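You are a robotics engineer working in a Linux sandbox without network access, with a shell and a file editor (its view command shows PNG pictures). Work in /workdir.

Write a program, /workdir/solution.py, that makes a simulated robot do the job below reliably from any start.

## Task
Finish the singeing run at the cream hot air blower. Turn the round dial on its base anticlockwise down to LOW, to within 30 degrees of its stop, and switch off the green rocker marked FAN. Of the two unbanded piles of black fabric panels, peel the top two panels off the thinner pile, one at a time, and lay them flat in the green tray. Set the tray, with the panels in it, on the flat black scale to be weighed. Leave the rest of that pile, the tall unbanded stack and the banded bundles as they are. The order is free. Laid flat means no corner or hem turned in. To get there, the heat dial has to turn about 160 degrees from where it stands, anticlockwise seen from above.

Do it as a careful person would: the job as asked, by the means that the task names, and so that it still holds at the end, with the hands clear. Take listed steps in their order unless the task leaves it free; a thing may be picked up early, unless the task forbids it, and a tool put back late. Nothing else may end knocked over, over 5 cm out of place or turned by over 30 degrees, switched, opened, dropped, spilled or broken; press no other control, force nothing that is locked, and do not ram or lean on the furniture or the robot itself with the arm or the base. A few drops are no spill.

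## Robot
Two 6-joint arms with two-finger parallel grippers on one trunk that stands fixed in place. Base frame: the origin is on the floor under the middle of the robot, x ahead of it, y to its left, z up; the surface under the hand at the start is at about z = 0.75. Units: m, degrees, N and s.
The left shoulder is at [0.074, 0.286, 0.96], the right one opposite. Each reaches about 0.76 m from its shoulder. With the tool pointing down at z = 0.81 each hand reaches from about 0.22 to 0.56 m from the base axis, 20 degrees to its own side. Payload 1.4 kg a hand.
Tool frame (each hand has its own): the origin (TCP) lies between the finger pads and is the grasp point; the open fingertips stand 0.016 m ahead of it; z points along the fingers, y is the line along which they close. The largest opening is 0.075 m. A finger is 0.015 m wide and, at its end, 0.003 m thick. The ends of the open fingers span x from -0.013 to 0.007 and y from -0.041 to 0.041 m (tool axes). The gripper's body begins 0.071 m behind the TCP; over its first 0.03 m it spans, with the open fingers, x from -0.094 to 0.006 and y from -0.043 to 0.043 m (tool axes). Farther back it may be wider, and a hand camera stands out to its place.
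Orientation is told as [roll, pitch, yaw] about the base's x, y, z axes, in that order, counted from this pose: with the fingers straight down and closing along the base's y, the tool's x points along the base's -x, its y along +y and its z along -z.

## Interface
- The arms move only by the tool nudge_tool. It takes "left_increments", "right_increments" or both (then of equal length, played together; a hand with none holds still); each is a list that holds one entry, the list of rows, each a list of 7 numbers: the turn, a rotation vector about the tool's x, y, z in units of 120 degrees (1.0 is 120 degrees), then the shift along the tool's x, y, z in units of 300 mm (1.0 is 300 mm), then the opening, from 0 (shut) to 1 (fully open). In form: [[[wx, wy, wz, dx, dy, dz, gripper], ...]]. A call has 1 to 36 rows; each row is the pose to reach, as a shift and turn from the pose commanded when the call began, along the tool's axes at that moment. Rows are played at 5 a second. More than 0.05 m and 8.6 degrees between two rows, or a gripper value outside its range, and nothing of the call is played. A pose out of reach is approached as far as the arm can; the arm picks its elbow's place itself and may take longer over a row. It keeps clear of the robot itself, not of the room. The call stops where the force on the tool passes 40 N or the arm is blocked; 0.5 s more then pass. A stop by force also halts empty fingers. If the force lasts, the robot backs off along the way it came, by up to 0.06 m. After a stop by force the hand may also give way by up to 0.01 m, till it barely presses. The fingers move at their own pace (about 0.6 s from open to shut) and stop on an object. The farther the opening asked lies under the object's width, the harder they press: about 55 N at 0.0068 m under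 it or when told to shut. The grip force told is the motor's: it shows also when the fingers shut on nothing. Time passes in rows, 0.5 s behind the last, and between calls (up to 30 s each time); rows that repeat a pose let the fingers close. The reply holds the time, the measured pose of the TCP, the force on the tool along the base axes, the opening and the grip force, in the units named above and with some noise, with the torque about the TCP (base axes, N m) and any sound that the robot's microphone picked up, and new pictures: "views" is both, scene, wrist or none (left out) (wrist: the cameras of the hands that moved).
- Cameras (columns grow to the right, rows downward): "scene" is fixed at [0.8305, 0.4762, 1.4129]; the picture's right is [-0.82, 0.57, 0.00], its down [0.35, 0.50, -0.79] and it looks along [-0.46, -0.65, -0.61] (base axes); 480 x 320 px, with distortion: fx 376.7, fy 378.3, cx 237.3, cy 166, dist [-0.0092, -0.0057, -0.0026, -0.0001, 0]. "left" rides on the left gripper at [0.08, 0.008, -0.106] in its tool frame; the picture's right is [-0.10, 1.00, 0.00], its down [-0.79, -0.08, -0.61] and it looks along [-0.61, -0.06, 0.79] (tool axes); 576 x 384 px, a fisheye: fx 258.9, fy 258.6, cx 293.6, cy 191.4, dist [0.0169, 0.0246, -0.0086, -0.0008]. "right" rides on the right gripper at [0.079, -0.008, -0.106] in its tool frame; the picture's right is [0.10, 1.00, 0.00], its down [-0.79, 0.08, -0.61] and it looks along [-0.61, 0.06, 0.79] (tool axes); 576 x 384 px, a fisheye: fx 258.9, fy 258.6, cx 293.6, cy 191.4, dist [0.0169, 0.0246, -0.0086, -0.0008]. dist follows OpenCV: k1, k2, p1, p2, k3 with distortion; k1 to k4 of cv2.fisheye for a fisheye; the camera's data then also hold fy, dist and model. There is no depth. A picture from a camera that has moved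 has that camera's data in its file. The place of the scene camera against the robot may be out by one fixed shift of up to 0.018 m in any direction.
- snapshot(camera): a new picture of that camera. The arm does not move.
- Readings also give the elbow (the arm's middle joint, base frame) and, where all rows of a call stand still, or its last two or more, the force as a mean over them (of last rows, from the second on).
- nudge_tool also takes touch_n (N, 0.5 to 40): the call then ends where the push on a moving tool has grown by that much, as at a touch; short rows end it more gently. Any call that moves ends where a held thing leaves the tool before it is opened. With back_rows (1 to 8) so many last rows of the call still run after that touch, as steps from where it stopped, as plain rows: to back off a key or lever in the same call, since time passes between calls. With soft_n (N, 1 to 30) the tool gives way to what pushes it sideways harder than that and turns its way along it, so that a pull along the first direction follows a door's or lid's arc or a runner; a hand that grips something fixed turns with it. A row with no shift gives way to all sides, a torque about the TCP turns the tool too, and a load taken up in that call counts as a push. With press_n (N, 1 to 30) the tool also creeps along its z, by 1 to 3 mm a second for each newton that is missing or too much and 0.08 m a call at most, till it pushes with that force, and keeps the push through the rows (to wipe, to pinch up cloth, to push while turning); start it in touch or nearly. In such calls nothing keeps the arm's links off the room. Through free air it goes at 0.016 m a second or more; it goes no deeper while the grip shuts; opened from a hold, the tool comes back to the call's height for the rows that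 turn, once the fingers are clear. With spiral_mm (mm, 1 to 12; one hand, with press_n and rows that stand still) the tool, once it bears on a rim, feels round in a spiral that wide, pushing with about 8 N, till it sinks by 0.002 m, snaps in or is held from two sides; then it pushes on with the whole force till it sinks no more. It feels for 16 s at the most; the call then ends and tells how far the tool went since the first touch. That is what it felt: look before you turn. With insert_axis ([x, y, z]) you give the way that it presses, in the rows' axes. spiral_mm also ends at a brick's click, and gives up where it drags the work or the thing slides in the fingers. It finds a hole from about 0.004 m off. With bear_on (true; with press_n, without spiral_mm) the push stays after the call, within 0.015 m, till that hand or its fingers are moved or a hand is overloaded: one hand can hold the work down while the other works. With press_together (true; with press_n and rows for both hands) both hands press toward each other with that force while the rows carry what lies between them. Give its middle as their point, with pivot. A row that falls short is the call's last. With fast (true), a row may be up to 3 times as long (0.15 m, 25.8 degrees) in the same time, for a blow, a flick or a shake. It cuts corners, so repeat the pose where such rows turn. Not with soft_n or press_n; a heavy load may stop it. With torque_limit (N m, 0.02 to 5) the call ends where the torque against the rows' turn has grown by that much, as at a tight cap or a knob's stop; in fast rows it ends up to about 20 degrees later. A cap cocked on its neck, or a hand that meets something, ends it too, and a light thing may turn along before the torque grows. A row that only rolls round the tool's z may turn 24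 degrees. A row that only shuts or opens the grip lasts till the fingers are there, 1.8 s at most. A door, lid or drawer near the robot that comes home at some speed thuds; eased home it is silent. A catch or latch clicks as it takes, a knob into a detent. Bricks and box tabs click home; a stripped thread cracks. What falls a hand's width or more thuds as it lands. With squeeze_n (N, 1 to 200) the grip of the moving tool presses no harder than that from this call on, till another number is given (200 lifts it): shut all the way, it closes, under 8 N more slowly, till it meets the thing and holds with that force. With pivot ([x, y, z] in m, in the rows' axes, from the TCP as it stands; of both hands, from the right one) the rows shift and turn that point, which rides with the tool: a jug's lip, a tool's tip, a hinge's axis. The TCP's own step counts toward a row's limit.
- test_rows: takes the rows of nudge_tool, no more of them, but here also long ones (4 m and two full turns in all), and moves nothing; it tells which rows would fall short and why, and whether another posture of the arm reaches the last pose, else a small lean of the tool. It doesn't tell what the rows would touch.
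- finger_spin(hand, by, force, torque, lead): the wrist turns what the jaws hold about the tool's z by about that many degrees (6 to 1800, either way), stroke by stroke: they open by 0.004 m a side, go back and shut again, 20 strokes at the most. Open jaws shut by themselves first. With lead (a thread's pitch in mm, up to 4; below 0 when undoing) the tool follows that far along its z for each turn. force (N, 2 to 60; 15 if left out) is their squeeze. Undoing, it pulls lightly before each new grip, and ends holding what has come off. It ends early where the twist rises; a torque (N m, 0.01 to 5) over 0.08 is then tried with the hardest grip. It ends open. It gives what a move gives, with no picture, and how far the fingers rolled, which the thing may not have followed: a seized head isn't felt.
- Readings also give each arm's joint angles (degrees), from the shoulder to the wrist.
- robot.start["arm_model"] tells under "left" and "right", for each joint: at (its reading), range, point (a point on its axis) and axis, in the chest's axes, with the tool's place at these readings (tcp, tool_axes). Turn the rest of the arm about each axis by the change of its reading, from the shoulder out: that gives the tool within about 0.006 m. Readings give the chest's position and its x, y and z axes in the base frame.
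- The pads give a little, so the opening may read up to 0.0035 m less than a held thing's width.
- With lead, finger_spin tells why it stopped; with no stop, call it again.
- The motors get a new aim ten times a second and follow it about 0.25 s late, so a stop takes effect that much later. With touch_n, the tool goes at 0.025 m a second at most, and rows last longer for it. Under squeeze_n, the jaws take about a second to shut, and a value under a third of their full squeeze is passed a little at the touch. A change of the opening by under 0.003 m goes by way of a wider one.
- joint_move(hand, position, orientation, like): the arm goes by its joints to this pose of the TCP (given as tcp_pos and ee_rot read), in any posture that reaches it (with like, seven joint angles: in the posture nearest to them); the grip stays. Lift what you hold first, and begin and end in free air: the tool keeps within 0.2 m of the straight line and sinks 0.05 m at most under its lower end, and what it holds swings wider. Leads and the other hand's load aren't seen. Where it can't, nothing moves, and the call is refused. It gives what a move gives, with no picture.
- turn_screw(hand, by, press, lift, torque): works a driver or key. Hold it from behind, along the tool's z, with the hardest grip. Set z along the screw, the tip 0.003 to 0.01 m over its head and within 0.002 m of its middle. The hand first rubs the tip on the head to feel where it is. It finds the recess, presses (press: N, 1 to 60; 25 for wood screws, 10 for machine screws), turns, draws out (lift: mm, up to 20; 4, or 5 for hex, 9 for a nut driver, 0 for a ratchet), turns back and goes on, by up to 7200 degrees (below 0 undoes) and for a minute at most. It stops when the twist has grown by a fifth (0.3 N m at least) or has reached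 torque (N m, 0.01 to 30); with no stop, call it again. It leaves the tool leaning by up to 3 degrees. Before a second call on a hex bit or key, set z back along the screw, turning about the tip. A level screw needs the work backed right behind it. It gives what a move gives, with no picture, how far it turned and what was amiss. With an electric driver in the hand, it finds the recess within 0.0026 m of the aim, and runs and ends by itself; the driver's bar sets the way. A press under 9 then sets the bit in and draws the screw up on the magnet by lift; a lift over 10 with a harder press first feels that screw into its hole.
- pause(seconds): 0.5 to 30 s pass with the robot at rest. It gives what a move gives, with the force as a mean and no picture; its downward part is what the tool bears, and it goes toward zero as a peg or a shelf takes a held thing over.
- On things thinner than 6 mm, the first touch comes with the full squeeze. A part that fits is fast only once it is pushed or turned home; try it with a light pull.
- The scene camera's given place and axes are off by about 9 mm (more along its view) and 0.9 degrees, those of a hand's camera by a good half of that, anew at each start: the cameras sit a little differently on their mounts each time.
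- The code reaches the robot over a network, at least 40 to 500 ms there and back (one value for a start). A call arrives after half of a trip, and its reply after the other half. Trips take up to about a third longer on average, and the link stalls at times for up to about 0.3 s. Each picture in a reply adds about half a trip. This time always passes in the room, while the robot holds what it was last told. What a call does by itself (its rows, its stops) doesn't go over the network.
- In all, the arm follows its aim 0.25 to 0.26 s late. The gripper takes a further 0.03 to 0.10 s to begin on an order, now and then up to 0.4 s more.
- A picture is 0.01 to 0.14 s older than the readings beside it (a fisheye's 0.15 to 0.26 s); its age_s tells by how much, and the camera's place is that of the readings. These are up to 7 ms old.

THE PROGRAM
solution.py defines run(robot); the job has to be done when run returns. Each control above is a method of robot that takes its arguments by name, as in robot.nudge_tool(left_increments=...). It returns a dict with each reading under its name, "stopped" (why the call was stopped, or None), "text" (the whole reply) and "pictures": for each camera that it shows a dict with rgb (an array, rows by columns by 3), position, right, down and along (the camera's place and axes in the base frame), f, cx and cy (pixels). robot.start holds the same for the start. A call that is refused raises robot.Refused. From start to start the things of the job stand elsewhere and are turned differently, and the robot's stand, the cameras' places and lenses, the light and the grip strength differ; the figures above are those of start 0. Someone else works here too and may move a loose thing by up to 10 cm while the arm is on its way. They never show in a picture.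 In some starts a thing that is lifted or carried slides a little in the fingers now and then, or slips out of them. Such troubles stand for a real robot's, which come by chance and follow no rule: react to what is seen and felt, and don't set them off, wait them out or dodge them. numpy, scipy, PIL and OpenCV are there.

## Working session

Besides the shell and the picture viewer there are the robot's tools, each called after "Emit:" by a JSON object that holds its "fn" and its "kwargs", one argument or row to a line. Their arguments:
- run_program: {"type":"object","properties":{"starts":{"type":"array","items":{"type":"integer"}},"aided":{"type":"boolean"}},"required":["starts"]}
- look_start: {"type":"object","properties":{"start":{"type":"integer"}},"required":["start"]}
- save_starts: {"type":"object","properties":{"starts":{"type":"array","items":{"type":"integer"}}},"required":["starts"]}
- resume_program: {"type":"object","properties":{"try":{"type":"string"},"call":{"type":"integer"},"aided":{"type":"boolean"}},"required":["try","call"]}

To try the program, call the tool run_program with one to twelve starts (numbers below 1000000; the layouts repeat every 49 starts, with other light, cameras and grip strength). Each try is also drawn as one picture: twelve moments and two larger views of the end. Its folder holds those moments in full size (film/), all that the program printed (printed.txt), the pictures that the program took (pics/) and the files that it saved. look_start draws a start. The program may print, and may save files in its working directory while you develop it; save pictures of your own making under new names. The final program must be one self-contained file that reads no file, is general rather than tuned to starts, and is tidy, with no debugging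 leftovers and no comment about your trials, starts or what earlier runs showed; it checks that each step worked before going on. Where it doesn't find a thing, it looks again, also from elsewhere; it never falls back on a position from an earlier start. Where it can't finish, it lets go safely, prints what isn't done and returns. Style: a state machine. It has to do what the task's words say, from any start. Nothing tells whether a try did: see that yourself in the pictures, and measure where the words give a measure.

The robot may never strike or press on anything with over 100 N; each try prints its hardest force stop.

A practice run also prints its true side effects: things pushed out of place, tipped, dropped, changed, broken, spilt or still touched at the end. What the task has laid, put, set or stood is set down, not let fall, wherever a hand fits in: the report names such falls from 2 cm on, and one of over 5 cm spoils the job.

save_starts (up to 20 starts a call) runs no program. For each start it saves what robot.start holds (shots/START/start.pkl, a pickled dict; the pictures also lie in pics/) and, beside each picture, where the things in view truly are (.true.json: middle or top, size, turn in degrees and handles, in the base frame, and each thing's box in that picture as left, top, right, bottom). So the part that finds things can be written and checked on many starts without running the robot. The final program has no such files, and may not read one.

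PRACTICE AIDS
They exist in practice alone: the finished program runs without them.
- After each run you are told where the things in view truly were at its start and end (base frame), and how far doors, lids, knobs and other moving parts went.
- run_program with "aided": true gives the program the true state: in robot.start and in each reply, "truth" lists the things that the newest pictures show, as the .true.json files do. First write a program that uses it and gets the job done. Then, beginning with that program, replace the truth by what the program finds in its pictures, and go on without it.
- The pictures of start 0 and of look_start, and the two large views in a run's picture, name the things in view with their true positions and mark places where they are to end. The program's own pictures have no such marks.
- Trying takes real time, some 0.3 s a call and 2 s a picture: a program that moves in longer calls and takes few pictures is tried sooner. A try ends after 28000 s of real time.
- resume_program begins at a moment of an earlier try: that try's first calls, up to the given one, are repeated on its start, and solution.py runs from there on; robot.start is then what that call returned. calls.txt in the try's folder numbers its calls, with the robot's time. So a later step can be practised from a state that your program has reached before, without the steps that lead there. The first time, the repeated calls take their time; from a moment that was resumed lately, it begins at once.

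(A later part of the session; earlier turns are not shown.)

```bash
cd /workdir/dev; cat p3_finding.py p4_planning.py
```

```text
# ----------------------------------------------------------------------------
# Finding things: the pictures are laid onto level planes and matched with drawings
# ----------------------------------------------------------------------------

PALE, RED = 2, 3
LIFTS = np.linspace(-0.006, 0.006, 7)


def rounded_box(half_x, half_y, radius):
    return [(x * (half_x - radius), y * (half_y - radius)) + radius * towards(90 * corner + turn)[:2]
            for corner, (x, y) in enumerate(((1, 1), (-1, 1), (-1, -1), (1, -1))) for turn in (0, 30, 60, 90)]


class Drawing:
    """A thing's top face, in millimetres: its outline and its pale or coloured marks.

    A mark is (channel, weight, x, y, half length, half width).
    """

    def __init__(self, outline, marks=(), edge_weight=1.0):
        self.outline = np.column_stack([outline, np.zeros(len(outline))]) / 1000
        points, normals = [], []
        for a, b in zip(self.outline, np.roll(self.outline, -1, axis=0)):
            count = int(np.linalg.norm(b - a) / 0.001) + 1
            points += list(np.linspace(a, b, count, endpoint=False))
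            normals += [bearing(b - a) + 90] * count
        self.rim, self.normals, self.edge_weight = np.array(points), np.radians(normals), edge_weight
        self.marks = [(channel, weight, np.mgrid[x - dx:x + dx + 1, y - dy:y + dy + 1, 0:1].reshape(3, -1).T / 1000)
                      for channel, weight, x, y, dx, dy in marks]
        self.radius = np.linalg.norm(self.outline, axis=1).max() + 0.015

    @functools.lru_cache(maxsize=200)
    def template(self, yaw, step):
        half = int(self.radius / step) + 2
        out = np.zeros((2 * half + 1, 2 * half + 1, 4), np.float32)
        twice = 2 * (self.normals + np.radians(yaw))
        edges = [(0, self.edge_weight * np.cos(twice), self.rim), (1, self.edge_weight * np.sin(twice), self.rim)]
        for channel, weight, points in edges + self.marks:
            cell, part = np.divmod(carry(level(0, 0, 0, yaw), points)[:, :2] / step + half, 1)
            for corner in itertools.product((0, 1), repeat=2):
                columns, rows = (cell + corner).astype(int).T
                share = np.prod(1 - np.abs(part - corner), axis=1)
                np.add.at(out, (rows, columns, channel), share * weight / len(points))
        return out


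PLATE = Drawing([(-49, 52), (115, 52), (115, -52), (-49, -52)], edge_weight=0.2, marks=(
    (PALE, 0.2, -19, 28, 5, 15), (PALE, 0.2, -19, -27, 5, 17), (PALE, 0.2, 72, 24, 5, 14),
    (PALE, 0.2, 72, -21, 5, 19), (PALE, 0.1, 52, -9, 5, 14), (PALE, -0.1, -33, 0, 4, 44),
    (PALE, -0.1, 23, 36, 30, 10), (PALE, -0.1, 23, -36, 30, 10), (PALE, -0.1, 95, 1, 12, 7),
    (RED, 0.3, 95, -22, 12, 7), (RED, -0.3, 95, 24, 12, 7)))
SCALE = Drawing(rounded_box(110, 85, 20), edge_weight=0.8, marks=(
    (PALE, 0.3, -87, 0, 12, 30), (PALE, 0.2, 88, 0, 3, 20), (PALE, -0.2, -66, 0, 5, 30), (PALE, -0.1, 75, 0, 5, 30)))
DISPLAY = Drawing(rounded_box(14, 32, 0.5), edge_weight=0.5, marks=(
    (PALE, 0.6, 0, 0, 12, 30), (PALE, -0.2, 0, 40, 12, 5), (PALE, -0.2, 0, -40, 12, 5)))
ROCKER = Drawing(rounded_box(11, 6.5, 0.5))
KNOB = Drawing(rounded_box(14, 14, 13), edge_weight=0, marks=(
    (PALE, 1.0, 9, 0, 5, 1), (PALE, -0.4, 7, 6, 4, 2), (PALE, -0.4, 7, -6, 4, 2), (PALE, -0.2, -5, 0, 5, 8)))
TRAY = Drawing(rounded_box(130, 85, 16), edge_weight=0.6, marks=tuple(
    (RED, weight, sign * x, sign * y, dx, dy) for sign in (-1, 1) for weight, x, y, dx, dy in
    ((-0.15, 122, 0, 7, 70), (-0.15, 0, 77, 115, 7), (0.08, 138, 0, 7, 70), (0.08, 0, 93, 115, 7))))
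QUARTER_CUT = Drawing([(-81, 38), (-86, -46), (-55, -37.5), (-28, -33), (-5, -34), (22, -39), (32, -45), (47, -63),
                       (54, -66.5), (84, -53), (85, -39), (68, -3), (57, 13), (40, 25), (12, 45), (0, 49.5),
                       (-22, 49), (-50, 40)])
COLLAR_CUT = Drawing([(-77, 53), (-88, -37), (-58, -24), (-28, -27), (-3, -36), (27, -55), (52, -58), (82, -28),
                      (87, -15), (84, 5), (62, 35), (42, 38), (2, 34), (-38, 39)])

Found = collections.namedtuple("Found", "score frame")


def ground(frame, half_x, half_y, step):
    """A grid of points on a frame's own level plane; columns run along its x."""
    x, y = np.meshgrid(np.arange(-half_x, half_x + 1), np.arange(-half_y, half_y + 1))
    return carry(frame, np.dstack([x, y, 0 * x]) * step)


def laid_flat(view, grid):
    """A view's log brightness and redness at the grid's points, and how well it sees each."""
    pixels = view.pixels(grid).astype(np.float32)
    to_camera = view.camera[:3, 3] - grid
    at_beam = grid + to_camera * (BEAM_MIDDLE[2] - grid[..., 2:]) / to_camera[..., 2:]
    hidden = np.all(np.abs(at_beam - BEAM_MIDDLE) < BEAM_HALF + 0.015, axis=-1)
    sight = (0.3 * to_camera[..., 2] / np.sum(to_camera ** 2, axis=-1)) ** 2
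    sight *= cv2.remap(view.clear, pixels, None, cv2.INTER_NEAREST) & ~hidden
    shade, redness = cv2.split(cv2.remap(view.tones, pixels, None, cv2.INTER_LINEAR, borderMode=cv2.BORDER_REPLICATE))
    return shade, redness, sight.astype(np.float32)


def evidence(views, grid, step):
    """What the views agree on in a plane: edges (two channels, by direction), paleness, redness."""
    total, weight = np.zeros(grid.shape[:2] + (4,), np.float32), np.full(grid.shape[:2], 0.05, np.float32)
    for view in views:
        shade, redness, sight = laid_flat(view, grid)
        smooth = max(0.8, 0.0012 / step)
        dy, dx = np.gradient(cv2.GaussianBlur(shade, (0, 0), smooth) * smooth)
        strength = dx * dx + dy * dy + 0.02 ** 2
        pale = np.tanh((shade - cv2.blur(shade, (int(0.025 / step) * 2 + 1,) * 2)) / 0.4)
        total += sight[..., None] * np.dstack([(dx * dx - dy * dy) / strength, 2 * dx * dy / strength,
                                               pale, np.tanh(redness / 0.4)])
        weight += sight
    return total / weight[..., None]


def best_views(views, point, count):
    grid = ground(pose(position=point), 3, 3, 0.025)
    sights = [laid_flat(view, grid)[2].mean() for view in views]
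    return [views[k] for k in np.argsort(sights)[::-1][:count] if sights[k] >= 0.1 * max(sights)]


class Slices:
    """The evidence in level planes at several heights, for a search at every place and turn."""

    STEP = 0.0035

    def __init__(self, views, heights, centre=(0.42, 0), half=(0.55, 0.94)):
        cells = [int(length / self.STEP) for length in half]
        self.heights = np.array(heights)
        self.grid = ground(level(*centre[:2], 0, 0), *cells, self.STEP)
        self.size = [fft.next_fast_len(length + 30, True) for length in self.grid.shape[:2]]
        self.spectra = np.array([self._spectrum(evidence(views, self.grid + z * UP, self.STEP)) for z in heights])

    def _spectrum(self, image):
        return fft.rfft2(image.transpose(2, 0, 1), self.size)

    def find(self, drawing, count, near=None):
        """The best places for a drawing, at all heights or in the planes near one."""
        chosen = np.s_[:] if near is None else np.abs(self.heights - near) < 0.012
        heights, spectra = self.heights[chosen], self.spectra[chosen]
        rows, columns = self.grid.shape[:2]
        top, yaws = np.zeros((2, len(heights), rows, columns), np.float32)
        for yaw in range(0, 360, 5):
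            template = drawing.template(yaw, self.STEP)
            scores = fft.irfft2(np.sum(spectra * self._spectrum(template).conj(), axis=1), self.size)
            scores = np.roll(scores, len(template) // 2, (1, 2))[:, :rows, :columns]
            yaws[scores > top] = yaw
            top = np.maximum(top, scores)
        places = []
        for _ in range(count):
            best = np.unravel_index(top.argmax(), top.shape)
            places.append(Found(top[best], level(*self.grid[best[1:]][:2], heights[best[0]], yaws[best])))
            top[:, np.linalg.norm(self.grid - self.grid[best[1:]], axis=2) < 0.08] = -1
        return places


def refine(views, drawing, frame, lifts=(0,), turns=np.arange(-5, 5.1, 0.5), shift=0.015, step=0.001):
    """The best fit of a drawing near a frame."""
    views = best_views(views, frame[:3, 3], 6)
    cells = int(shift / step)
    half = len(drawing.template(0, step)) // 2 + cells
    fits = []
    for lift in lifts:
        seen = evidence(views, ground(shifted(frame, UP * lift), half, half, step), step)
        for turn in turns:
            _, score, _, cell = cv2.minMaxLoc(cv2.matchTemplate(seen, drawing.template(turn, step), cv2.TM_CCORR))
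            fits.append(Found(score, frame @ level(*(np.array(cell) - cells) * step, lift, turn)))
    return max(fits, key=lambda fit: fit.score)


def search_near(views, drawing, frame):
    """The best fit of a drawing at a frame's height, within a hand's length or so of it."""
    slices = Slices(views, [frame[2, 3]], frame[:3, 3], (0.15 + drawing.radius,) * 2)
    return refine(views, drawing, slices.find(drawing, 1)[0].frame)


def is_banded(views, top):
    """Whether a pale line runs across the top of a pile."""
    pale = evidence(best_views(views, top[:3, 3], 6), ground(top, 50, 35, 0.002), 0.002)[25:50, 15:65, PALE]
    return np.median(ndimage.maximum_filter1d(pale, 5, axis=1), axis=0).max() > 0.55


def panels_in_tray(views, floor):
    """Fit up to two flat panels to what is not green on the tray's floor.

    Returns their frames, and the part of a panel's area by which the fit and the picture disagree.
    """
    step = 0.002
    grid = ground(floor, 60, 38, step)
    _, redness, sight = np.array([laid_flat(view, grid) for view in views]).transpose(1, 0, 2, 3)
    seen = sight.sum(axis=0) > 0
    redness = np.max(np.where(sight > 0, redness, -9), axis=0)
    dark = seen & (redness > 0.45 * np.percentile(redness[seen], 10))
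    area = cv2.contourArea(np.float32(QUARTER_CUT.outline[:, :2] / step))
    frames, covered = [], np.zeros_like(dark)
    while len(frames) < 2 and np.sum(dark & ~covered) > 0.12 * area:
        gain = np.float32(dark & ~covered) - 2 * np.float32(seen & ~dark)
        fits = []
        for yaw in range(0, 360, 2):
            shape = filled(carry(level(0, 0, 0, yaw), QUARTER_CUT.outline) / step + 52, (105, 105))
            _, score, _, cell = cv2.minMaxLoc(cv2.filter2D(gain, -1, np.float32(shape), borderType=cv2.BORDER_CONSTANT))
            fits.append(Found(score, level(*(np.array(cell) - (60, 38)) * step, 0, yaw)))
        best = max(fits, key=lambda fit: fit.score).frame
        covered |= filled(carry(best, QUARTER_CUT.outline) / step + (60, 38, 0), dark.shape)
        frames.append(floor @ best)
    return frames, ndimage.binary_opening(seen & (dark != covered), np.ones((3, 3))).sum() / area


def filled(outline, shape):
    return cv2.fillPoly(np.zeros(shape, np.uint8), [np.int32(outline[:, :2] * 16)], 1, shift=4) > 0


def sinking(first, later, floor):
    """How far a held tray's floor has sunk away from the hand between two of that hand's views."""
    _, pattern, sight = laid_flat(first, ground(floor, 58, 36, 0.002))
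    floor = later.camera @ inverse(first.camera) @ floor

    def likeness(drop):
        redness = laid_flat(later, ground(shifted(floor, -drop * UP), 63, 41, 0.002))[1]
        return cv2.matchTemplate(redness, pattern, cv2.TM_CCOEFF_NORMED, mask=np.uint8(sight > 0)).max()

    return max(np.arange(0, 0.046, 0.002), key=likeness)


# ----------------------------------------------------------------------------
# Reach, and keeping clear of things
# ----------------------------------------------------------------------------

JOINT_LIMITS = np.radians([[-140, -60, 5, -84, 20, -112], [140, 115, 160, 84, 160, 112]])
LONGEST_STRETCH = 0.505
HAND_CAMERA = np.array([0.08, 0.0, -0.106])
CLEAR_SIGHT = np.array([-0.26, 0.0, 0.966])

# Balls (x, y, z, radius in the tool's axes) that cover a finger, and the rest of the hand.
FINGER_BALLS = np.array([(0, 0.002, 0.011, 0.005), (-0.003, 0.004, -0.004, 0.008), (0, 0.007, -0.028, 0.009),
                         (-0.024, 0.006, -0.024, 0.009), (-0.046, 0.009, -0.046, 0.01)]
                        + [(x, 0.012, -0.061, 0.013) for x in (-0.082, -0.056, -0.03, -0.003)])
HAND_BALLS = np.array([(x, y, -0.085, 0.014) for x in (-0.08, -0.056, -0.032, -0.008) for y in (-0.034, 0, 0.034)]
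                      + [(-0.044, 0, -0.125, 0.034), (0.089, 0, -0.122, 0.023), (0.04, 0, -0.126, 0.012)])


def box(frame, middle, half):
    return inverse(frame @ pose(position=middle)), np.array(half)


def cylinder(frame, one_end, other_end, radius):
    a, b = carry(frame, [one_end, other_end])
    axes = np.linalg.svd([b - a])[2].T
    return inverse(pose(axes, (a + b) / 2)), np.array([np.linalg.norm(b - a) / 2, radius])


def distances(points, solids):
    """From each point to the nearest of the boxes and cylinders."""
    nearest = np.full(len(points), 1.0)
    for to_local, half in solids:
        local = np.abs(carry(to_local, points))
        if len(half) == 2:
            local = np.column_stack([local[:, 0], np.hypot(local[:, 1], local[:, 2])])
        beyond = local - half
        nearest = np.minimum(nearest, np.linalg.norm(np.maximum(beyond, 0), axis=1) + np.minimum(beyond.max(axis=1), 0))
    return nearest


TRUNK = [box(pose(), BEAM_MIDDLE, BEAM_HALF), cylinder(pose(), (0, 0, 0.85), (0, 0, 1.8), 0.03)] + [
    cylinder(pose(position=shoulder), -0.07 * UP, 0.05 * UP, 0.06) for shoulder in SHOULDER.values()]


def blower_solids(plate):
    """Base, motor, flange and head, from the frame of the control plate."""
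    return [box(plate, (0.025, -0.078, -0.018), (0.085, 0.133, 0.017)),
            cylinder(plate, (-0.036, -0.118, 0.071), (0.06, -0.118, 0.071), 0.053),
            cylinder(plate, (0.055, -0.118, 0.071), (0.14, -0.118, 0.071), 0.075),
            cylinder(plate, (0.17, -0.2, 0.329), (0.091, 0.085, 0.215), 0.044)]


def tray_solids(rim):
    return [box(rim, (sign * x, sign * y, -0.035), (dx, dy, 0.035))
            for sign in (-1, 1) for x, y, dx, dy in ((0.1285, 0, 0.0015, 0.085), (0, 0.0835, 0.13, 0.0015))]


def stack_solids(top):
    return [box(top, (0, -0.005, -0.05), (0.088, 0.056, 0.05))]


def reaches(side, tool, errors):
    joints, stretch = joints_for(side, shifted(tool, -errors[6:9]))
    joints = joints - errors[:6]
    return stretch < LONGEST_STRETCH and np.all((JOINT_LIMITS[0] < joints) & (joints < JOINT_LIMITS[1]))


def arm_balls(side, tool, gap, tips=True):
    """Balls that cover the forearm, the wrist with its jutting motor, and the hand."""
    finger = FINGER_BALLS[0 if tips else 2:] + [0, gap / 2, 0, 0]
    balls = np.vstack([HAND_BALLS, finger, finger * [1, -1, 1, 1]])
    balls[:, :3] = carry(tool, balls[:, :3])
    joints = joints_for(side, tool)[0]
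    _, elbow, forearm, wrist = arm_at(side, joints)[1]
    motor = wrist + 0.12 * (forearm - wrist) + tool[:3, :3] @ [-np.cos(joints[5]), np.sin(joints[5]), 0] * 0.062
    links = np.vstack([np.linspace(elbow, forearm, 6), wrist, motor])
    return np.vstack([balls, np.column_stack([links, np.full(len(links), 0.041)])])


def clearance(side, tools, gap, solids, tips=True):
    balls = np.vstack([arm_balls(side, tool, gap, tips) for tool in tools])
    return np.min(distances(balls[:, :3], solids) - balls[:, 3])


def straight(start, targets, pace=0.03):
    """Poses along straight lines, no more than the pace apart."""
    tools = [start]
    for target in targets:
        begin = tools[-1]
        distance, angle = apart(begin, target)
        rows = max(1, int(np.ceil(max(distance / pace, angle / min(8, 400 * pace)))))
        tools += [between(begin, target, (row + 1) / rows) for row in range(rows)]
    return tools[1:]


def arc(side, start, target):
    """Poses along the way on which all joints turn evenly."""
    a, b = joints_for(side, start)[0], joints_for(side, target)[0]
    rows = 2
    while True:
        tools = [arm_at(side, a + (b - a) * row / rows)[0] for row in range(rows + 1)]
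        excess = np.max(np.array([apart(*pair) for pair in zip(tools, tools[1:])]) / (0.035, 7.5))
        if excess < 1:
            return tools[1:]
        rows = int(rows * excess) + 1


def perch(side, swing, distance=0.3, height=1.0, turn=0, lean=22, roll=0):
    """A pose in free air, told from the shoulder."""
    place = SHOULDER[side] * [1, 1, 0] + distance * towards(swing) + height * UP
    return pose(attitude(swing + turn, lean, roll), place)


def route(side, start, target, gap, solids, errors):
    """The simplest way between two poses that keeps as clear of the solids as its ends do, or None."""
    def drawn_in(tool, lift):
        return shifted(tool, lift * UP - 0.07 * towards(bearing(tool[:3, 3] - SHOULDER[side])))

    def perched(tool):
        joints = np.degrees(joints_for(side, tool)[0])
        return perch(side, joints[0], roll=joints[5] / 2)

    wanted = min(0.025, clearance(side, [start, target], gap, solids) - 0.004)
    leave, arrive = ([[], [drawn_in(tool, 0.07)], [drawn_in(tool, 0.01)], [perched(tool)],
                      [drawn_in(tool, 0.03), perched(tool)], [shifted(tool, 0.08 * UP), perched(tool)]]
                     for tool in (start, target))
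    for first, second in sorted(itertools.product(leave, arrive), key=lambda pair: len(pair[0] + pair[1])):
        stops = [start, *first, *second[::-1], target]
        if all(reaches(side, stop, errors) for stop in stops[1:-1]):
            tools = [tool for pair in zip(stops, stops[1:]) for tool in arc(side, *pair)]
            if clearance(side, tools, gap, solids) > wanted:
                return tools
    return None


def vantages(point, distance, from_side, handicaps):
    """(side, pose) from which a hand's camera shows a point, the steepest and nearest views first.

    from_side tilts the wanted view towards that bearing; handicaps tell, in degrees, which hand to prefer.
    """
    wanted = -UP if from_side is None else -0.85 * UP - 0.53 * towards(from_side)
    options = []
    for side, turn, lean, roll in itertools.product(handicaps, range(-90, 91, 30), range(-15, 56, 10), range(-90, 91, 45)):
        axes = attitude(bearing(point - SHOULDER[side]) + turn, lean, roll)
        cost = np.degrees(np.linalg.norm(axes @ CLEAR_SIGHT - wanted)) + 0.1 * (abs(turn) + abs(roll)) + handicaps[side]
        options += [(cost + 400 * farther, side, pose(axes, point - axes @ ((distance + farther) * CLEAR_SIGHT + HAND_CAMERA)))
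                    for farther in (0, 0.03, 0.07)]
    return [option[1:] for option in sorted(options, key=lambda option: option[0])]
```

```bash
cd /workdir/dev; cat p5_rig.py p7_bench.py p8_grasps.py; cat devtail.py ex9.py
```

```text
# ----------------------------------------------------------------------------
# Moving the hands
# ----------------------------------------------------------------------------

class Stuck(Exception):
    """A step cannot go on as things stand."""


class Rig:
    """The robot's hands and cameras, worked in true (calibrated) poses."""

    def __init__(self, robot):
        self.robot = robot
        self.last = robot.start
        self.errors = {side: np.zeros(15) for side in SIDES}
        self.aim = {side: self.read(side) for side in SIDES}
        self.opening = {side: min(FULL_GAP, self.gap(side)) for side in SIDES}

    def read(self, side):
        return pose(spin("xyz", self.last[side + "_ee_rot"]) @ FINGERS_DOWN, self.last[side + "_tcp_pos"])

    def tool(self, side):
        """Where the tool is."""
        return true_pose(side, self.read(side), self.errors[side])

    def aimed(self, side):
        """Where the tool was last told to be."""
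        return true_pose(side, self.aim[side], self.errors[side])

    def gap(self, side):
        return self.last[side + "_finger_gap"]

    def holds(self, side):
        return self.opening[side] == 0 and self.gap(side) > 0.001

    def play(self, paths, **options):
        """Play each hand's list of (pose, finger gap)."""
        for first in range(0, max(map(len, paths.values())), 36):
            rows = {}
            for side, path in paths.items():
                origin, steps = inverse(self.aim[side]), []
                for tool, gap in path[first:first + 36]:
                    self.aim[side], self.opening[side] = read_pose(side, tool, self.errors[side]), gap
                    step = origin @ self.aim[side]
                    steps.append(np.r_[np.degrees(rotvec(step)) / 120, step[:3, 3] / 0.3,
                                       np.clip(gap / FULL_GAP, 0, 1)].tolist())
                rows[side + "_increments"] = [steps]
            self.last = self.robot.nudge_tool(**rows, **options)
            stopped = self.last["stopped"]
            if stopped or "out of reach" in self.last["text"]:
                short = np.array([apart(self.aim[side], self.read(side)) for side in paths])
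                for side in paths:
                    self._rest(side)
                if stopped or np.any(short > (0.05, 10)):
                    raise Stuck(stopped or "a pose was out of reach")

    def _rest(self, side):
        """Aim at where the tool stands, since a halt leaves the robot's own aim unknown."""
        self.aim[side] = self.read(side)
        with contextlib.suppress(self.robot.Refused):
            self.last = self.robot.joint_move(hand=side, position=self.last[side + "_tcp_pos"],
                                              orientation=self.last[side + "_ee_rot"],
                                              like=self.last[side + "_joint angles"])

    def follow(self, side, tools, gap=None, **options):
        self.play({side: [(tool, self.opening[side] if gap is None else gap) for tool in tools]}, **options)

    def move(self, side, *targets, pace=0.03):
        """Go in straight lines through the targets."""
        self.follow(side, straight(self.aimed(side), targets, pace))

    def step(self, side, shift, pace=0.03):
        self.move(side, shifted(self.aimed(side), shift), pace=pace)

    def swing(self, targets):
        """Go by the joints, with open fingers, to where each hand reads its target."""
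        arcs = {side: arc(side, self.aimed(side), true_pose(side, target, self.errors[side]))
                for side, target in targets.items()}
        rows = max(map(len, arcs.values()))
        self.play({side: [(tool, FULL_GAP) for tool in tools + tools[-1:] * (rows - len(tools))]
                   for side, tools in arcs.items()})

    def grip(self, side, gap, squeeze=200, rows=3):
        self.follow(side, [self.aimed(side)] * rows, gap, squeeze_n=squeeze)

    def settle(self, side, target, within=0.0015):
        """Take out what the soft joints leave between the tool and its target; returns the extra shift."""
        for _ in range(7):
            miss = target[:3, 3] - self.tool(side)[:3, 3]
            if np.linalg.norm(miss) < within or apart(self.aimed(side), target)[0] > 0.025:
                break
            self.step(side, miss)
        return self.aimed(side)[:3, 3] - target[:3, 3]

    def look(self, side):
        self.last = self.robot.pause(seconds=0.5)
        picture = self.robot.snapshot(camera=side)["pictures"][side]
        return View(picture, side, self.read(side), self.errors[side], self.gap(side))


# ----------------------------------------------------------------------------
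# The workbench: what is known of it, and moving about and looking on it
# ----------------------------------------------------------------------------

# The calibration sweep, high above the table: (swing, distance, height, turn, lean, roll).
SWEEP = ((-35, 0.30, 1.08, 0, 18, 0), (-28, 0.42, 1.12, 35, 38, -40), (-18, 0.25, 1.10, -40, 30, 20),
         (-10, 0.42, 1.08, 0, 24, 60), (0, 0.30, 1.14, 0, 45, 0), (10, 0.42, 1.08, 0, 24, -60),
         (18, 0.25, 1.10, 40, 30, -20), (28, 0.42, 1.12, -35, 38, 40), (35, 0.30, 1.08, 0, 18, 0))
# Further views, close to the robot and out to its sides; the right arm takes their mirror image.
WIDER_SWEEP = ((-25, 0.32, 1.02, 0, 15, -90), (0, 0.32, 1.02, 0, 15, 0), (30, 0.32, 1.0, 0, 15, 90),
               (50, 0.32, 1.0, 0, 20, 90), (70, 0.28, 1.0, -40, 15, 45), (90, 0.32, 1.0, 40, 20, 90))
MIRROR = {"left": np.ones(6), "right": np.array([-1, 1, 1, -1, 1, -1])}
# A parked hand is out of the other's way, and its camera shows the middle of the table.
PARKED = {side: perch(side, *MIRROR[side] * (30, 0.26, 1.08, -30, 40, 30)) for side in SIDES}

# Each thing's drawing, the height of that face above what it stands on, and the least score that counts.
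THINGS = {"blower": (PLATE, 0.035, 0.75), "scale": (SCALE, 0.018, 0.66), "tray": (TRAY, 0.07, 0.6),
          "pile": (QUARTER_CUT, 0.017, 0.44)}
TRAY_DEPTH = 0.066
KNOB_HEIGHT = 0.022


class Bench:
    def __init__(self, rig):
        self.rig = rig
        self.views = []
        self.places = {}
        self.stacks = []

    def solids(self, without=()):
        shapes = {"blower": blower_solids, "tray": tray_solids,
                  "dial": lambda top: [cylinder(top, -KNOB_HEIGHT * UP, 0 * UP, 0.015)],
                  "pile": stack_solids,
                  "scale": lambda top: [box(top, (0, 0, -0.009), (0.11, 0.085, 0.009))]}
        return (TRUNK + [box(pose(), (0, 0, TABLE_HEIGHT - 0.1), (2, 2, 0.1))]
                + [solid for top in self.stacks for solid in stack_solids(top)]
                + [solid for name, top in self.places.items() if name not in without for solid in shapes[name](top)])

    def reaches(self, side, tools):
        return all(reaches(side, tool, self.rig.errors[side]) for tool in tools)

    def room(self, side, tools, gap, tips=True, without=()):
        """How far an arm keeps from everything in these poses; -1 if it does not reach them all."""
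        return clearance(side, tools, gap, self.solids(without), tips) if self.reaches(side, tools) else -1

    def go(self, side, target, gap):
        """Take a hand to a pose in free air, with the other one out of its way."""
        self.park(OTHER[side])
        self._travel(side, target, gap)

    def is_parked(self, side):
        distance, angle = apart(self.rig.aimed(side), PARKED[side])
        return distance < 0.03 and angle < 10

    def park(self, side):
        if not self.is_parked(side):
            self._travel(side, PARKED[side], self.rig.opening[side])

    def _travel(self, side, target, gap):
        narrow = min(gap, self.rig.opening[side])
        tools = route(side, self.rig.aimed(side), target, narrow, self.solids(), self.rig.errors[side])
        if tools is None:
            raise Stuck(f"the {side} hand has no clear way")
        self.rig.play({side: [(tool, narrow) for tool in tools] + [(target, gap)]})

    def _sweep(self):
        for side in SIDES:
            start = self.rig.aimed(side)[:3, 3]
            out = (start - SHOULDER[side]) * [1, 1, 0]
            if start[2] < 0.97:
                self.rig.step(side, max(0, 0.25 / np.linalg.norm(out) - 1) * out + 0.03 * UP)
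                self.rig.step(side, (0.97 - start[2]) * UP)
        for row in SWEEP:
            self.rig.swing({side: perch(side, *row) for side in SIDES})
            self.views += [self.rig.look(side) for side in SIDES]

    def _sweep_wider(self):
        for side, row in itertools.product(SIDES, WIDER_SWEEP):
            tool = perch(side, *MIRROR[side] * row)
            if self.room(side, [tool], FULL_GAP) > 0.03:
                self.go(side, tool, FULL_GAP)
                self.views.append(self.rig.look(side))

    def survey(self):
        """Look round from high up and calibrate both arms by the pictures; the second time, look wider."""
        if self.places:
            self._sweep_wider()
        else:
            self._sweep()
        if calibrate(self.views, self.rig.errors) < 200:
            raise Stuck("the pictures do not tell where the hands are")

    def take_stock(self):
        """Find the things of the job, and the piles around them, in the survey's pictures."""
        slices = Slices(self.views, TABLE_HEIGHT + np.arange(0.007, 0.08, 0.01))
        piles = [refine(self.views, cut, found.frame, LIFTS, range(-4, 5, 2), step=0.002)
                 for cut, count in ((QUARTER_CUT, 6), (COLLAR_CUT, 1)) for found in slices.find(cut, count)]
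        piles = [found.frame for found in piles if found.score > THINGS["pile"][2]]
        loose = [top for top in piles if top[2, 3] < TABLE_HEIGHT + 0.04 and not is_banded(self.views, top)]
        if loose:
            self.places["pile"] = loose[0]
        self.stacks = [top for top in piles if top is not self.places.get("pile")]
        for name in ("blower", "scale", "tray"):
            drawing, height, least = THINGS[name]
            found = refine(self.views, drawing, slices.find(drawing, 1, TABLE_HEIGHT + height)[0].frame, LIFTS)
            if found.score > least:
                self.places[name] = found.frame

    def look_at(self, point, distance, from_side=None):
        """A picture of a point, taken by an empty hand from that distance or a little more."""
        handicaps = {side: 15 * self.is_parked(side) for side in SIDES if self.rig.opening[side] > 0}
        for side, tool in vantages(point, distance, from_side, handicaps):
            if (self.room(side, [tool], FULL_GAP) > 0.025
                    and distances(np.linspace(carry(tool, HAND_CAMERA), point, 12)[:-3], self.solids()).min() > 0.015):
                self.go(side, tool, FULL_GAP)
                return self.rig.look(side)
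        raise Stuck("no free hand can look there")

    def place(self, name):
        if name not in self.places:
            raise Stuck(f"the {name} was not found")
        return self.places[name]

    def track(self, name, views):
        """Bring a thing's place up to date from new pictures. Returns whether they show it."""
        drawing, _, least = THINGS[name]
        last = self.place(name)
        stayed, moved = refine(views, drawing, last), search_near(views, drawing, last)
        found = moved if moved.score > stayed.score + 0.03 else stayed
        if found.score < least or name == "pile" and is_banded(views, found.frame):
            return False
        self.places[name] = refine(views, drawing, found.frame, LIFTS).frame if name == "blower" else found.frame
        return True

    def has_moved(self, name, sides=SIDES):
        """Whether one of the hands, from where it is, sees a thing away from its place."""
        drawing, last = THINGS[name][0], self.place(name)
        for views in ([self.rig.look(side)] for side in sides):
            stayed, best = refine(views, drawing, last, turns=range(-3, 4), shift=0.01), search_near(views, drawing, last)
            print(f"[{name} {stayed.score:.2f} {best.score:.2f}]")
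            if best.score > 1.2 * stayed.score + 0.04:
                return True
        return False

    def inspect(self, name, distance, middle=(0, 0, 0)):
        """Look at a thing afresh, from more sides if need be. Returns the views."""
        views = []
        for from_side, farther in ((None, 0), (100, 0.06), (-100, 0.06), (180, 0.12)):
            views.append(self.look_at(carry(self.place(name), middle), distance + farther, from_side))
            if self.track(name, views):
                return views
        raise Stuck(f"the {name} is not where it was")


# ----------------------------------------------------------------------------
# Choosing a hand and its poses for each piece of work
# ----------------------------------------------------------------------------

FINGERTIPS = np.array([0.0, 0.0, TIP])
PADS = np.array([-0.002, 0.0, 0.007])
RELEASE_GAP, TRAY_GAP, DIAL_GAP = 0.045, 0.04, 0.05
CARRY_HEIGHT = 0.19
TRAY_LIFT = 0.03
TRAY_SHELL = np.array([point - depth * UP for point in TRAY.rim[::15] for depth in (0, 0.035, 0.07)])
PAN = 0.026
DIAL_STROKE = 34

# A pinch on a panel: the hand, its pose and gap, and in the panel's frame the pinched spot, turned as the hand is.
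Pinch = collections.namedtuple("Pinch", "side tool gap spot")


def placing(part, point, *angles):
    """The tool's pose that puts a part of the hand at a point; angles as for attitude."""
    axes = attitude(*angles)
    return pose(axes, point - axes @ part)


def outwards(side, tool):
    return towards(bearing(tool[:3, 3] - SHOULDER[side]))


def backed(tool, by):
    return shifted(tool, -by * tool[:3, 2])


def leaned(side, tool):
    """A pose tilted about its fingertips, as far as the arm's reach asks."""
    tips, tilt = carry(tool, FINGERTIPS), from_rotvec(np.cross(outwards(side, tool), UP) * np.radians(2))
    for _ in range(35):
        joints, stretch = joints_for(side, tool)
        if stretch < LONGEST_STRETCH - 0.008 and joints[3] < JOINT_LIMITS[1, 3] - np.radians(5):
            break
        axes = tilt @ tool[:3, :3]
        tool = pose(axes, tips - axes @ FINGERTIPS)
    return tool


def chord(along, skew):
    """The middle and the length of a line across a panel, in the panel's frame."""
    line = level(along, 0, 0, skew)
    rim = carry(inverse(line), QUARTER_CUT.rim)
    ends = rim[np.abs(rim[:, 0]) < 0.006, 1]
    low, high = ends[ends < 0].max(), ends[ends > 0].min()
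    return line @ level(0, (low + high) / 2, 0, 0), high - low


def peeling(pinch):
    """The poses that lift a pinched panel clear."""
    side, tool = pinch[:2]
    return [leaned(side, shifted(tool, height * (UP - 0.3 * outwards(side, tool)))) for height in (0.05, CARRY_HEIGHT)]


def plan_lay(bench, pinch):
    """The poses, from high up to the tray's floor, that trail a pinched panel in lengthwise; or None."""
    floor, side = bench.place("tray") @ level(0, 0, -TRAY_DEPTH, 0), pinch.side
    options = []
    for flip, along, lean in itertools.product((0, 180), (0, -0.02, 0.02), range(0, 41, 10)):
        bed = floor @ level(0, 0, 0, flip)
        spot = bed @ level(along, 0.008, 0.006, 10) @ pinch.spot
        tool = placing(FINGERTIPS, spot[:3, 3], bearing(spot[:3, 0]), lean)
        cost = apart(tool, leaned(side, tool))[1] + 0.3 * abs(lean - 15) + 500 * abs(along)
        options.append((cost, tool, (0.035 - along) * bed[:3, 0]))
    for _, tool, ahead in sorted(options, key=lambda option: option[0]):
        tools = [leaned(side, shifted(tool, shift)) for shift in (ahead + CARRY_HEIGHT * UP, ahead + 0.1 * UP, 0.04 * UP, 0)]
        if bench.room(side, tools, RELEASE_GAP, tips=False) > 0.009:
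            return tools
    return None


def plan_pinch(bench, panel, best_along):
    """The most upright pinch across a panel, near a place along it, from which it can be laid in the tray."""
    options = []
    for along, skew in itertools.product(np.arange(-0.055, 0.01, 0.01), range(-30, 41, 10)):
        spot, length = chord(along, skew)
        for side in SIDES:
            for lean in range(8, 49, 2):
                tool = placing(FINGERTIPS, carry(panel, spot[:3, 3]), bearing(panel[:3, 0]) + skew, lean)
                if bench.reaches(side, [tool, shifted(tool, 0.015 * UP)]):
                    cost = lean + 0.2 * abs(skew) + 400 * abs(along - best_along)
                    options.append((cost, Pinch(side, tool, min(0.066, length - 0.022), spot)))
                    break
    for _, pinch in sorted(options, key=lambda option: option[0]):
        if bench.room(pinch.side, [pinch.tool], pinch.gap, False, ("pile",)) > 0.011 and plan_lay(bench, pinch):
            return pinch
    raise Stuck("no hand can take the panel to the tray")


def tray_ways(start, scale):
    """Ways, as lists of frames of the rim, from above the tray's place down onto the scale's pan.

    Some come down early and slide the last stretch, to get in under something.
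    """
    rim = THINGS["tray"][1]
    x, y, _ = carry(inverse(scale), start[:3, 3])
    turned = bearing(start[:3, 0]) - bearing(scale[:3, 0])
    yaws = [yaw for yaw in sorted((-90, 90), key=lambda yaw: abs(wrap(yaw - turned))) if abs(wrap(yaw - turned)) < 120]
    for (pan, slide), yaw in itertools.product(((PAN, 0), (PAN + 0.017, 0), (PAN + 0.017, 0.19)), yaws):
        down = np.clip(y, -slide, slide)
        for via in ((pan, 0.85 * y, yaw), (x, y, yaw), (-0.04, y, turned)):
            high = [level(*stop[:2], rim + TRAY_LIFT, stop[2]) for stop in ((x, y, turned), via, (pan, down, yaw))]
            low = [level(pan, stop, rim, yaw) for stop in ((down, 0) if slide else (0,))]
            yield [scale @ stop for stop in high + low]


def plan_carry(bench):
    """A hand, its hold on a wall (in the rim's frame), and the tray's way to the scale."""
    start, solids = bench.place("tray"), bench.solids(without=("tray", "scale"))

    def spare(way):
        shells = [carry(rim, TRAY_SHELL) for rim in straight(way[0], way[1:], 0.012)[1:]]
        return min(0.012, distances(np.vstack(shells), solids).min())

    walls = [(0, 0.0835 * sign, 0) for sign in (-1, 1)] + [(0.1285 * sign, 0, 90) for sign in (-1, 1)]
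    holds = sorted(itertools.product(walls, (0, 180), range(-20, 41, 5), SIDES),
                   key=lambda hold: abs(hold[2] - 4) + hold[0][2] / 6)
    for way in sorted(tray_ways(start, bench.place("scale")), key=spare, reverse=True):
        rims = [shifted(start, 0.065 * UP), start, *straight(start, way, 0.05), shifted(way[-1], 0.06 * UP)]
        for (x, y, heading), flip, lean, side in holds:
            hold = pose(attitude(heading + flip, lean), (x, y, -0.03))
            tools = [rim @ hold for rim in rims]
            if bench.room(side, tools, TRAY_GAP, without=("tray",)) > 0.012 and bench.room(side, tools[:2], TRAY_GAP) > 0.008:
                return side, hold, way
    raise Stuck("no hand can carry the tray to the scale")


def plan_stroke(bench):
    """A hand, and its pose at each degree of one anticlockwise stroke on the dial, with the most room."""
    knob, yaw = carry(bench.place("dial"), -0.007 * UP), bearing(bench.place("blower")[:3, 0])
    options = []
    for side, lean, first in itertools.product(SIDES, range(30, 46, 5), range(-60, 0, 4)):
        tools = [placing(PADS, knob, yaw + first + turn, lean) for turn in range(DIAL_STROKE + 1)]
        checked = [backed(tool, by) for tool in tools[::DIAL_STROKE // 2] for by in (0, 0.03)]
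        options.append((bench.room(side, checked, DIAL_GAP, tips=False, without=("dial",)), side, tools))
    room, side, tools = max(options, key=lambda option: option[0])
    if room < 0.005:
        raise Stuck("no hand has room at the dial")
    return side, tools


def plan_press(bench, spot):
    """A hand, and its pose with the shut fingertips on a spot of the control plate, with the most room."""
    yaw = bearing(bench.place("blower")[:3, 0])
    options = []
    for side, turn, lean, roll in itertools.product(SIDES, range(-50, 1, 5), range(35, 61, 5), range(-90, 91, 15)):
        tool = placing(FINGERTIPS, spot, yaw + turn, lean, roll)
        options.append((bench.room(side, [tool, shifted(tool, 0.015 * UP)], 0, tips=False), side, tool))
    room, side, tool = max(options, key=lambda option: option[0])
    if room < 0.005:
        raise Stuck("no hand has room at the rocker")
    return side, tool


# ---- development only ----
import pickle as _pk, sys as _sys
np.set_printoptions(precision=4, suppress=True, linewidth=220)


class Logged:
    def __init__(self, robot):
        self._r = robot; self.start = robot.start; self.Refused = robot.Refused
        self.log = [('start', {}, robot.start)]
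        self.truth = robot.start.get('truth')

    def __getattr__(self, name):
        f = getattr(self._r, name)
        def call(**kw):
            r = f(**kw); self.log.append((name, kw, r)); self.truth = r.get('truth', self.truth)
            odd = {k: v for k, v in r.items() if v and (k in ('stopped', 'sound') or 'reach' in k or 'hear' in k or 'sound' in k)}
            if odd: print('      #', len(self.log) - 1, str(odd)[:260])
            return r
        return call

    def save(self):
        _pk.dump(self.log, open('log.pkl', 'wb'))

    def thing(self, name):
        return [t for t in self.truth or [] if t['name'] == name]


def say(g, s, tag=''):
    L = g.last; E = g.tool(s)
    print(f"{tag} #{len(g.robot.log) - 1} p={E[:3, 3]} err={((E[:3, 3] - g.aimed(s)[:3, 3]) * 1000).round(1)} "
          f"F={L[s + '_force']} gap={L[s + '_finger_gap']} g={L[s + '_grasp_force']}", 'dq', np.degrees(joints_for(s, g.read(s))[0] - joints_for(s, g.aim[s])[0]).round(1))


def panels(r, n=3):
    for t in sorted(r.thing('black quarter panel'), key=lambda t: -t['top_z'])[:n]:
        print('     ', t['centre'], 'top', t['top_z'], 'open', t['lies_open'], 'cz', [c[2] for c in t['own_corners']])


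def hide(b):
    """end with pictures of nothing, so that the report is short"""
    b.go('left', PARKED['left'], FULL_GAP)
    b.rig.swing({'left': perch('left', 100, .25, 1.3, 0, 90), 'right': perch('right', -115, .25, 1.3, 0, 90)})
    b.rig.look('left'); b.rig.look('right')


def resumed(robot, run, call, cls=None):
    r = Logged(robot); r.marks = []; _sys.stdout = open('out.txt', 'w', buffering=1)
    if 'left_tcp_pos' not in r.start:
        r.start = [e[2] for e in _pk.load(open(f'/workdir/runs/{run}/log.pkl', 'rb'))[:call + 1] if 'left_tcp_pos' in e[2]][-1]; r.log[0] = ('start', {}, r.start)
    j = (cls or Job)(r)
    E, P, S, V, pinch, aim, op = _pk.load(open(f'/workdir/runs/{run}/state{call}.pkl', 'rb'))
    j.rig.errors, j.bench.places, j.bench.stacks, j.rig.aim, j.rig.opening = E, P, S, aim, op
    j.laid = V['laid']; j.pinch = pinch and Pinch(*pinch); _pk.dump(E, open('errors.pkl', 'wb'))
    return r, j
class DevJob(Job):
    def __getattribute__(self, name):
        f = object.__getattribute__(self, name)
        if name not in STATES: return f
        def wrapped():
            r = self.rig.robot; r.marks.append((len(r.log), name)); print(f'>> {name} #{len(r.log)} t={self.rig.last["time_s"]}')
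            _pk.dump((dict(self.rig.errors), dict(self.bench.places), self.bench.stacks, {k: v for k, v in vars(self).items() if k not in ('rig', 'bench', 'faults', 'pinch')}, self.pinch and tuple(self.pinch), dict(self.rig.aim), dict(self.rig.opening)), open(f'state{len(r.log) - 1}.pkl', 'wb'))
            out = f(); print('   ->', out); _sys.stdout.flush()
            return out
        return wrapped
def run(robot):
    r = Logged(robot); r.marks = []
    _sys.stdout = open('out.txt', 'w')
    j = DevJob(r)
    try: j.run(); hide(j.bench)
    finally:
        r.save(); _pk.dump(j.rig.errors, open('errors.pkl', 'wb')); _pk.dump(r.marks, open('marks.pkl', 'wb')); _sys.stdout.flush()
```

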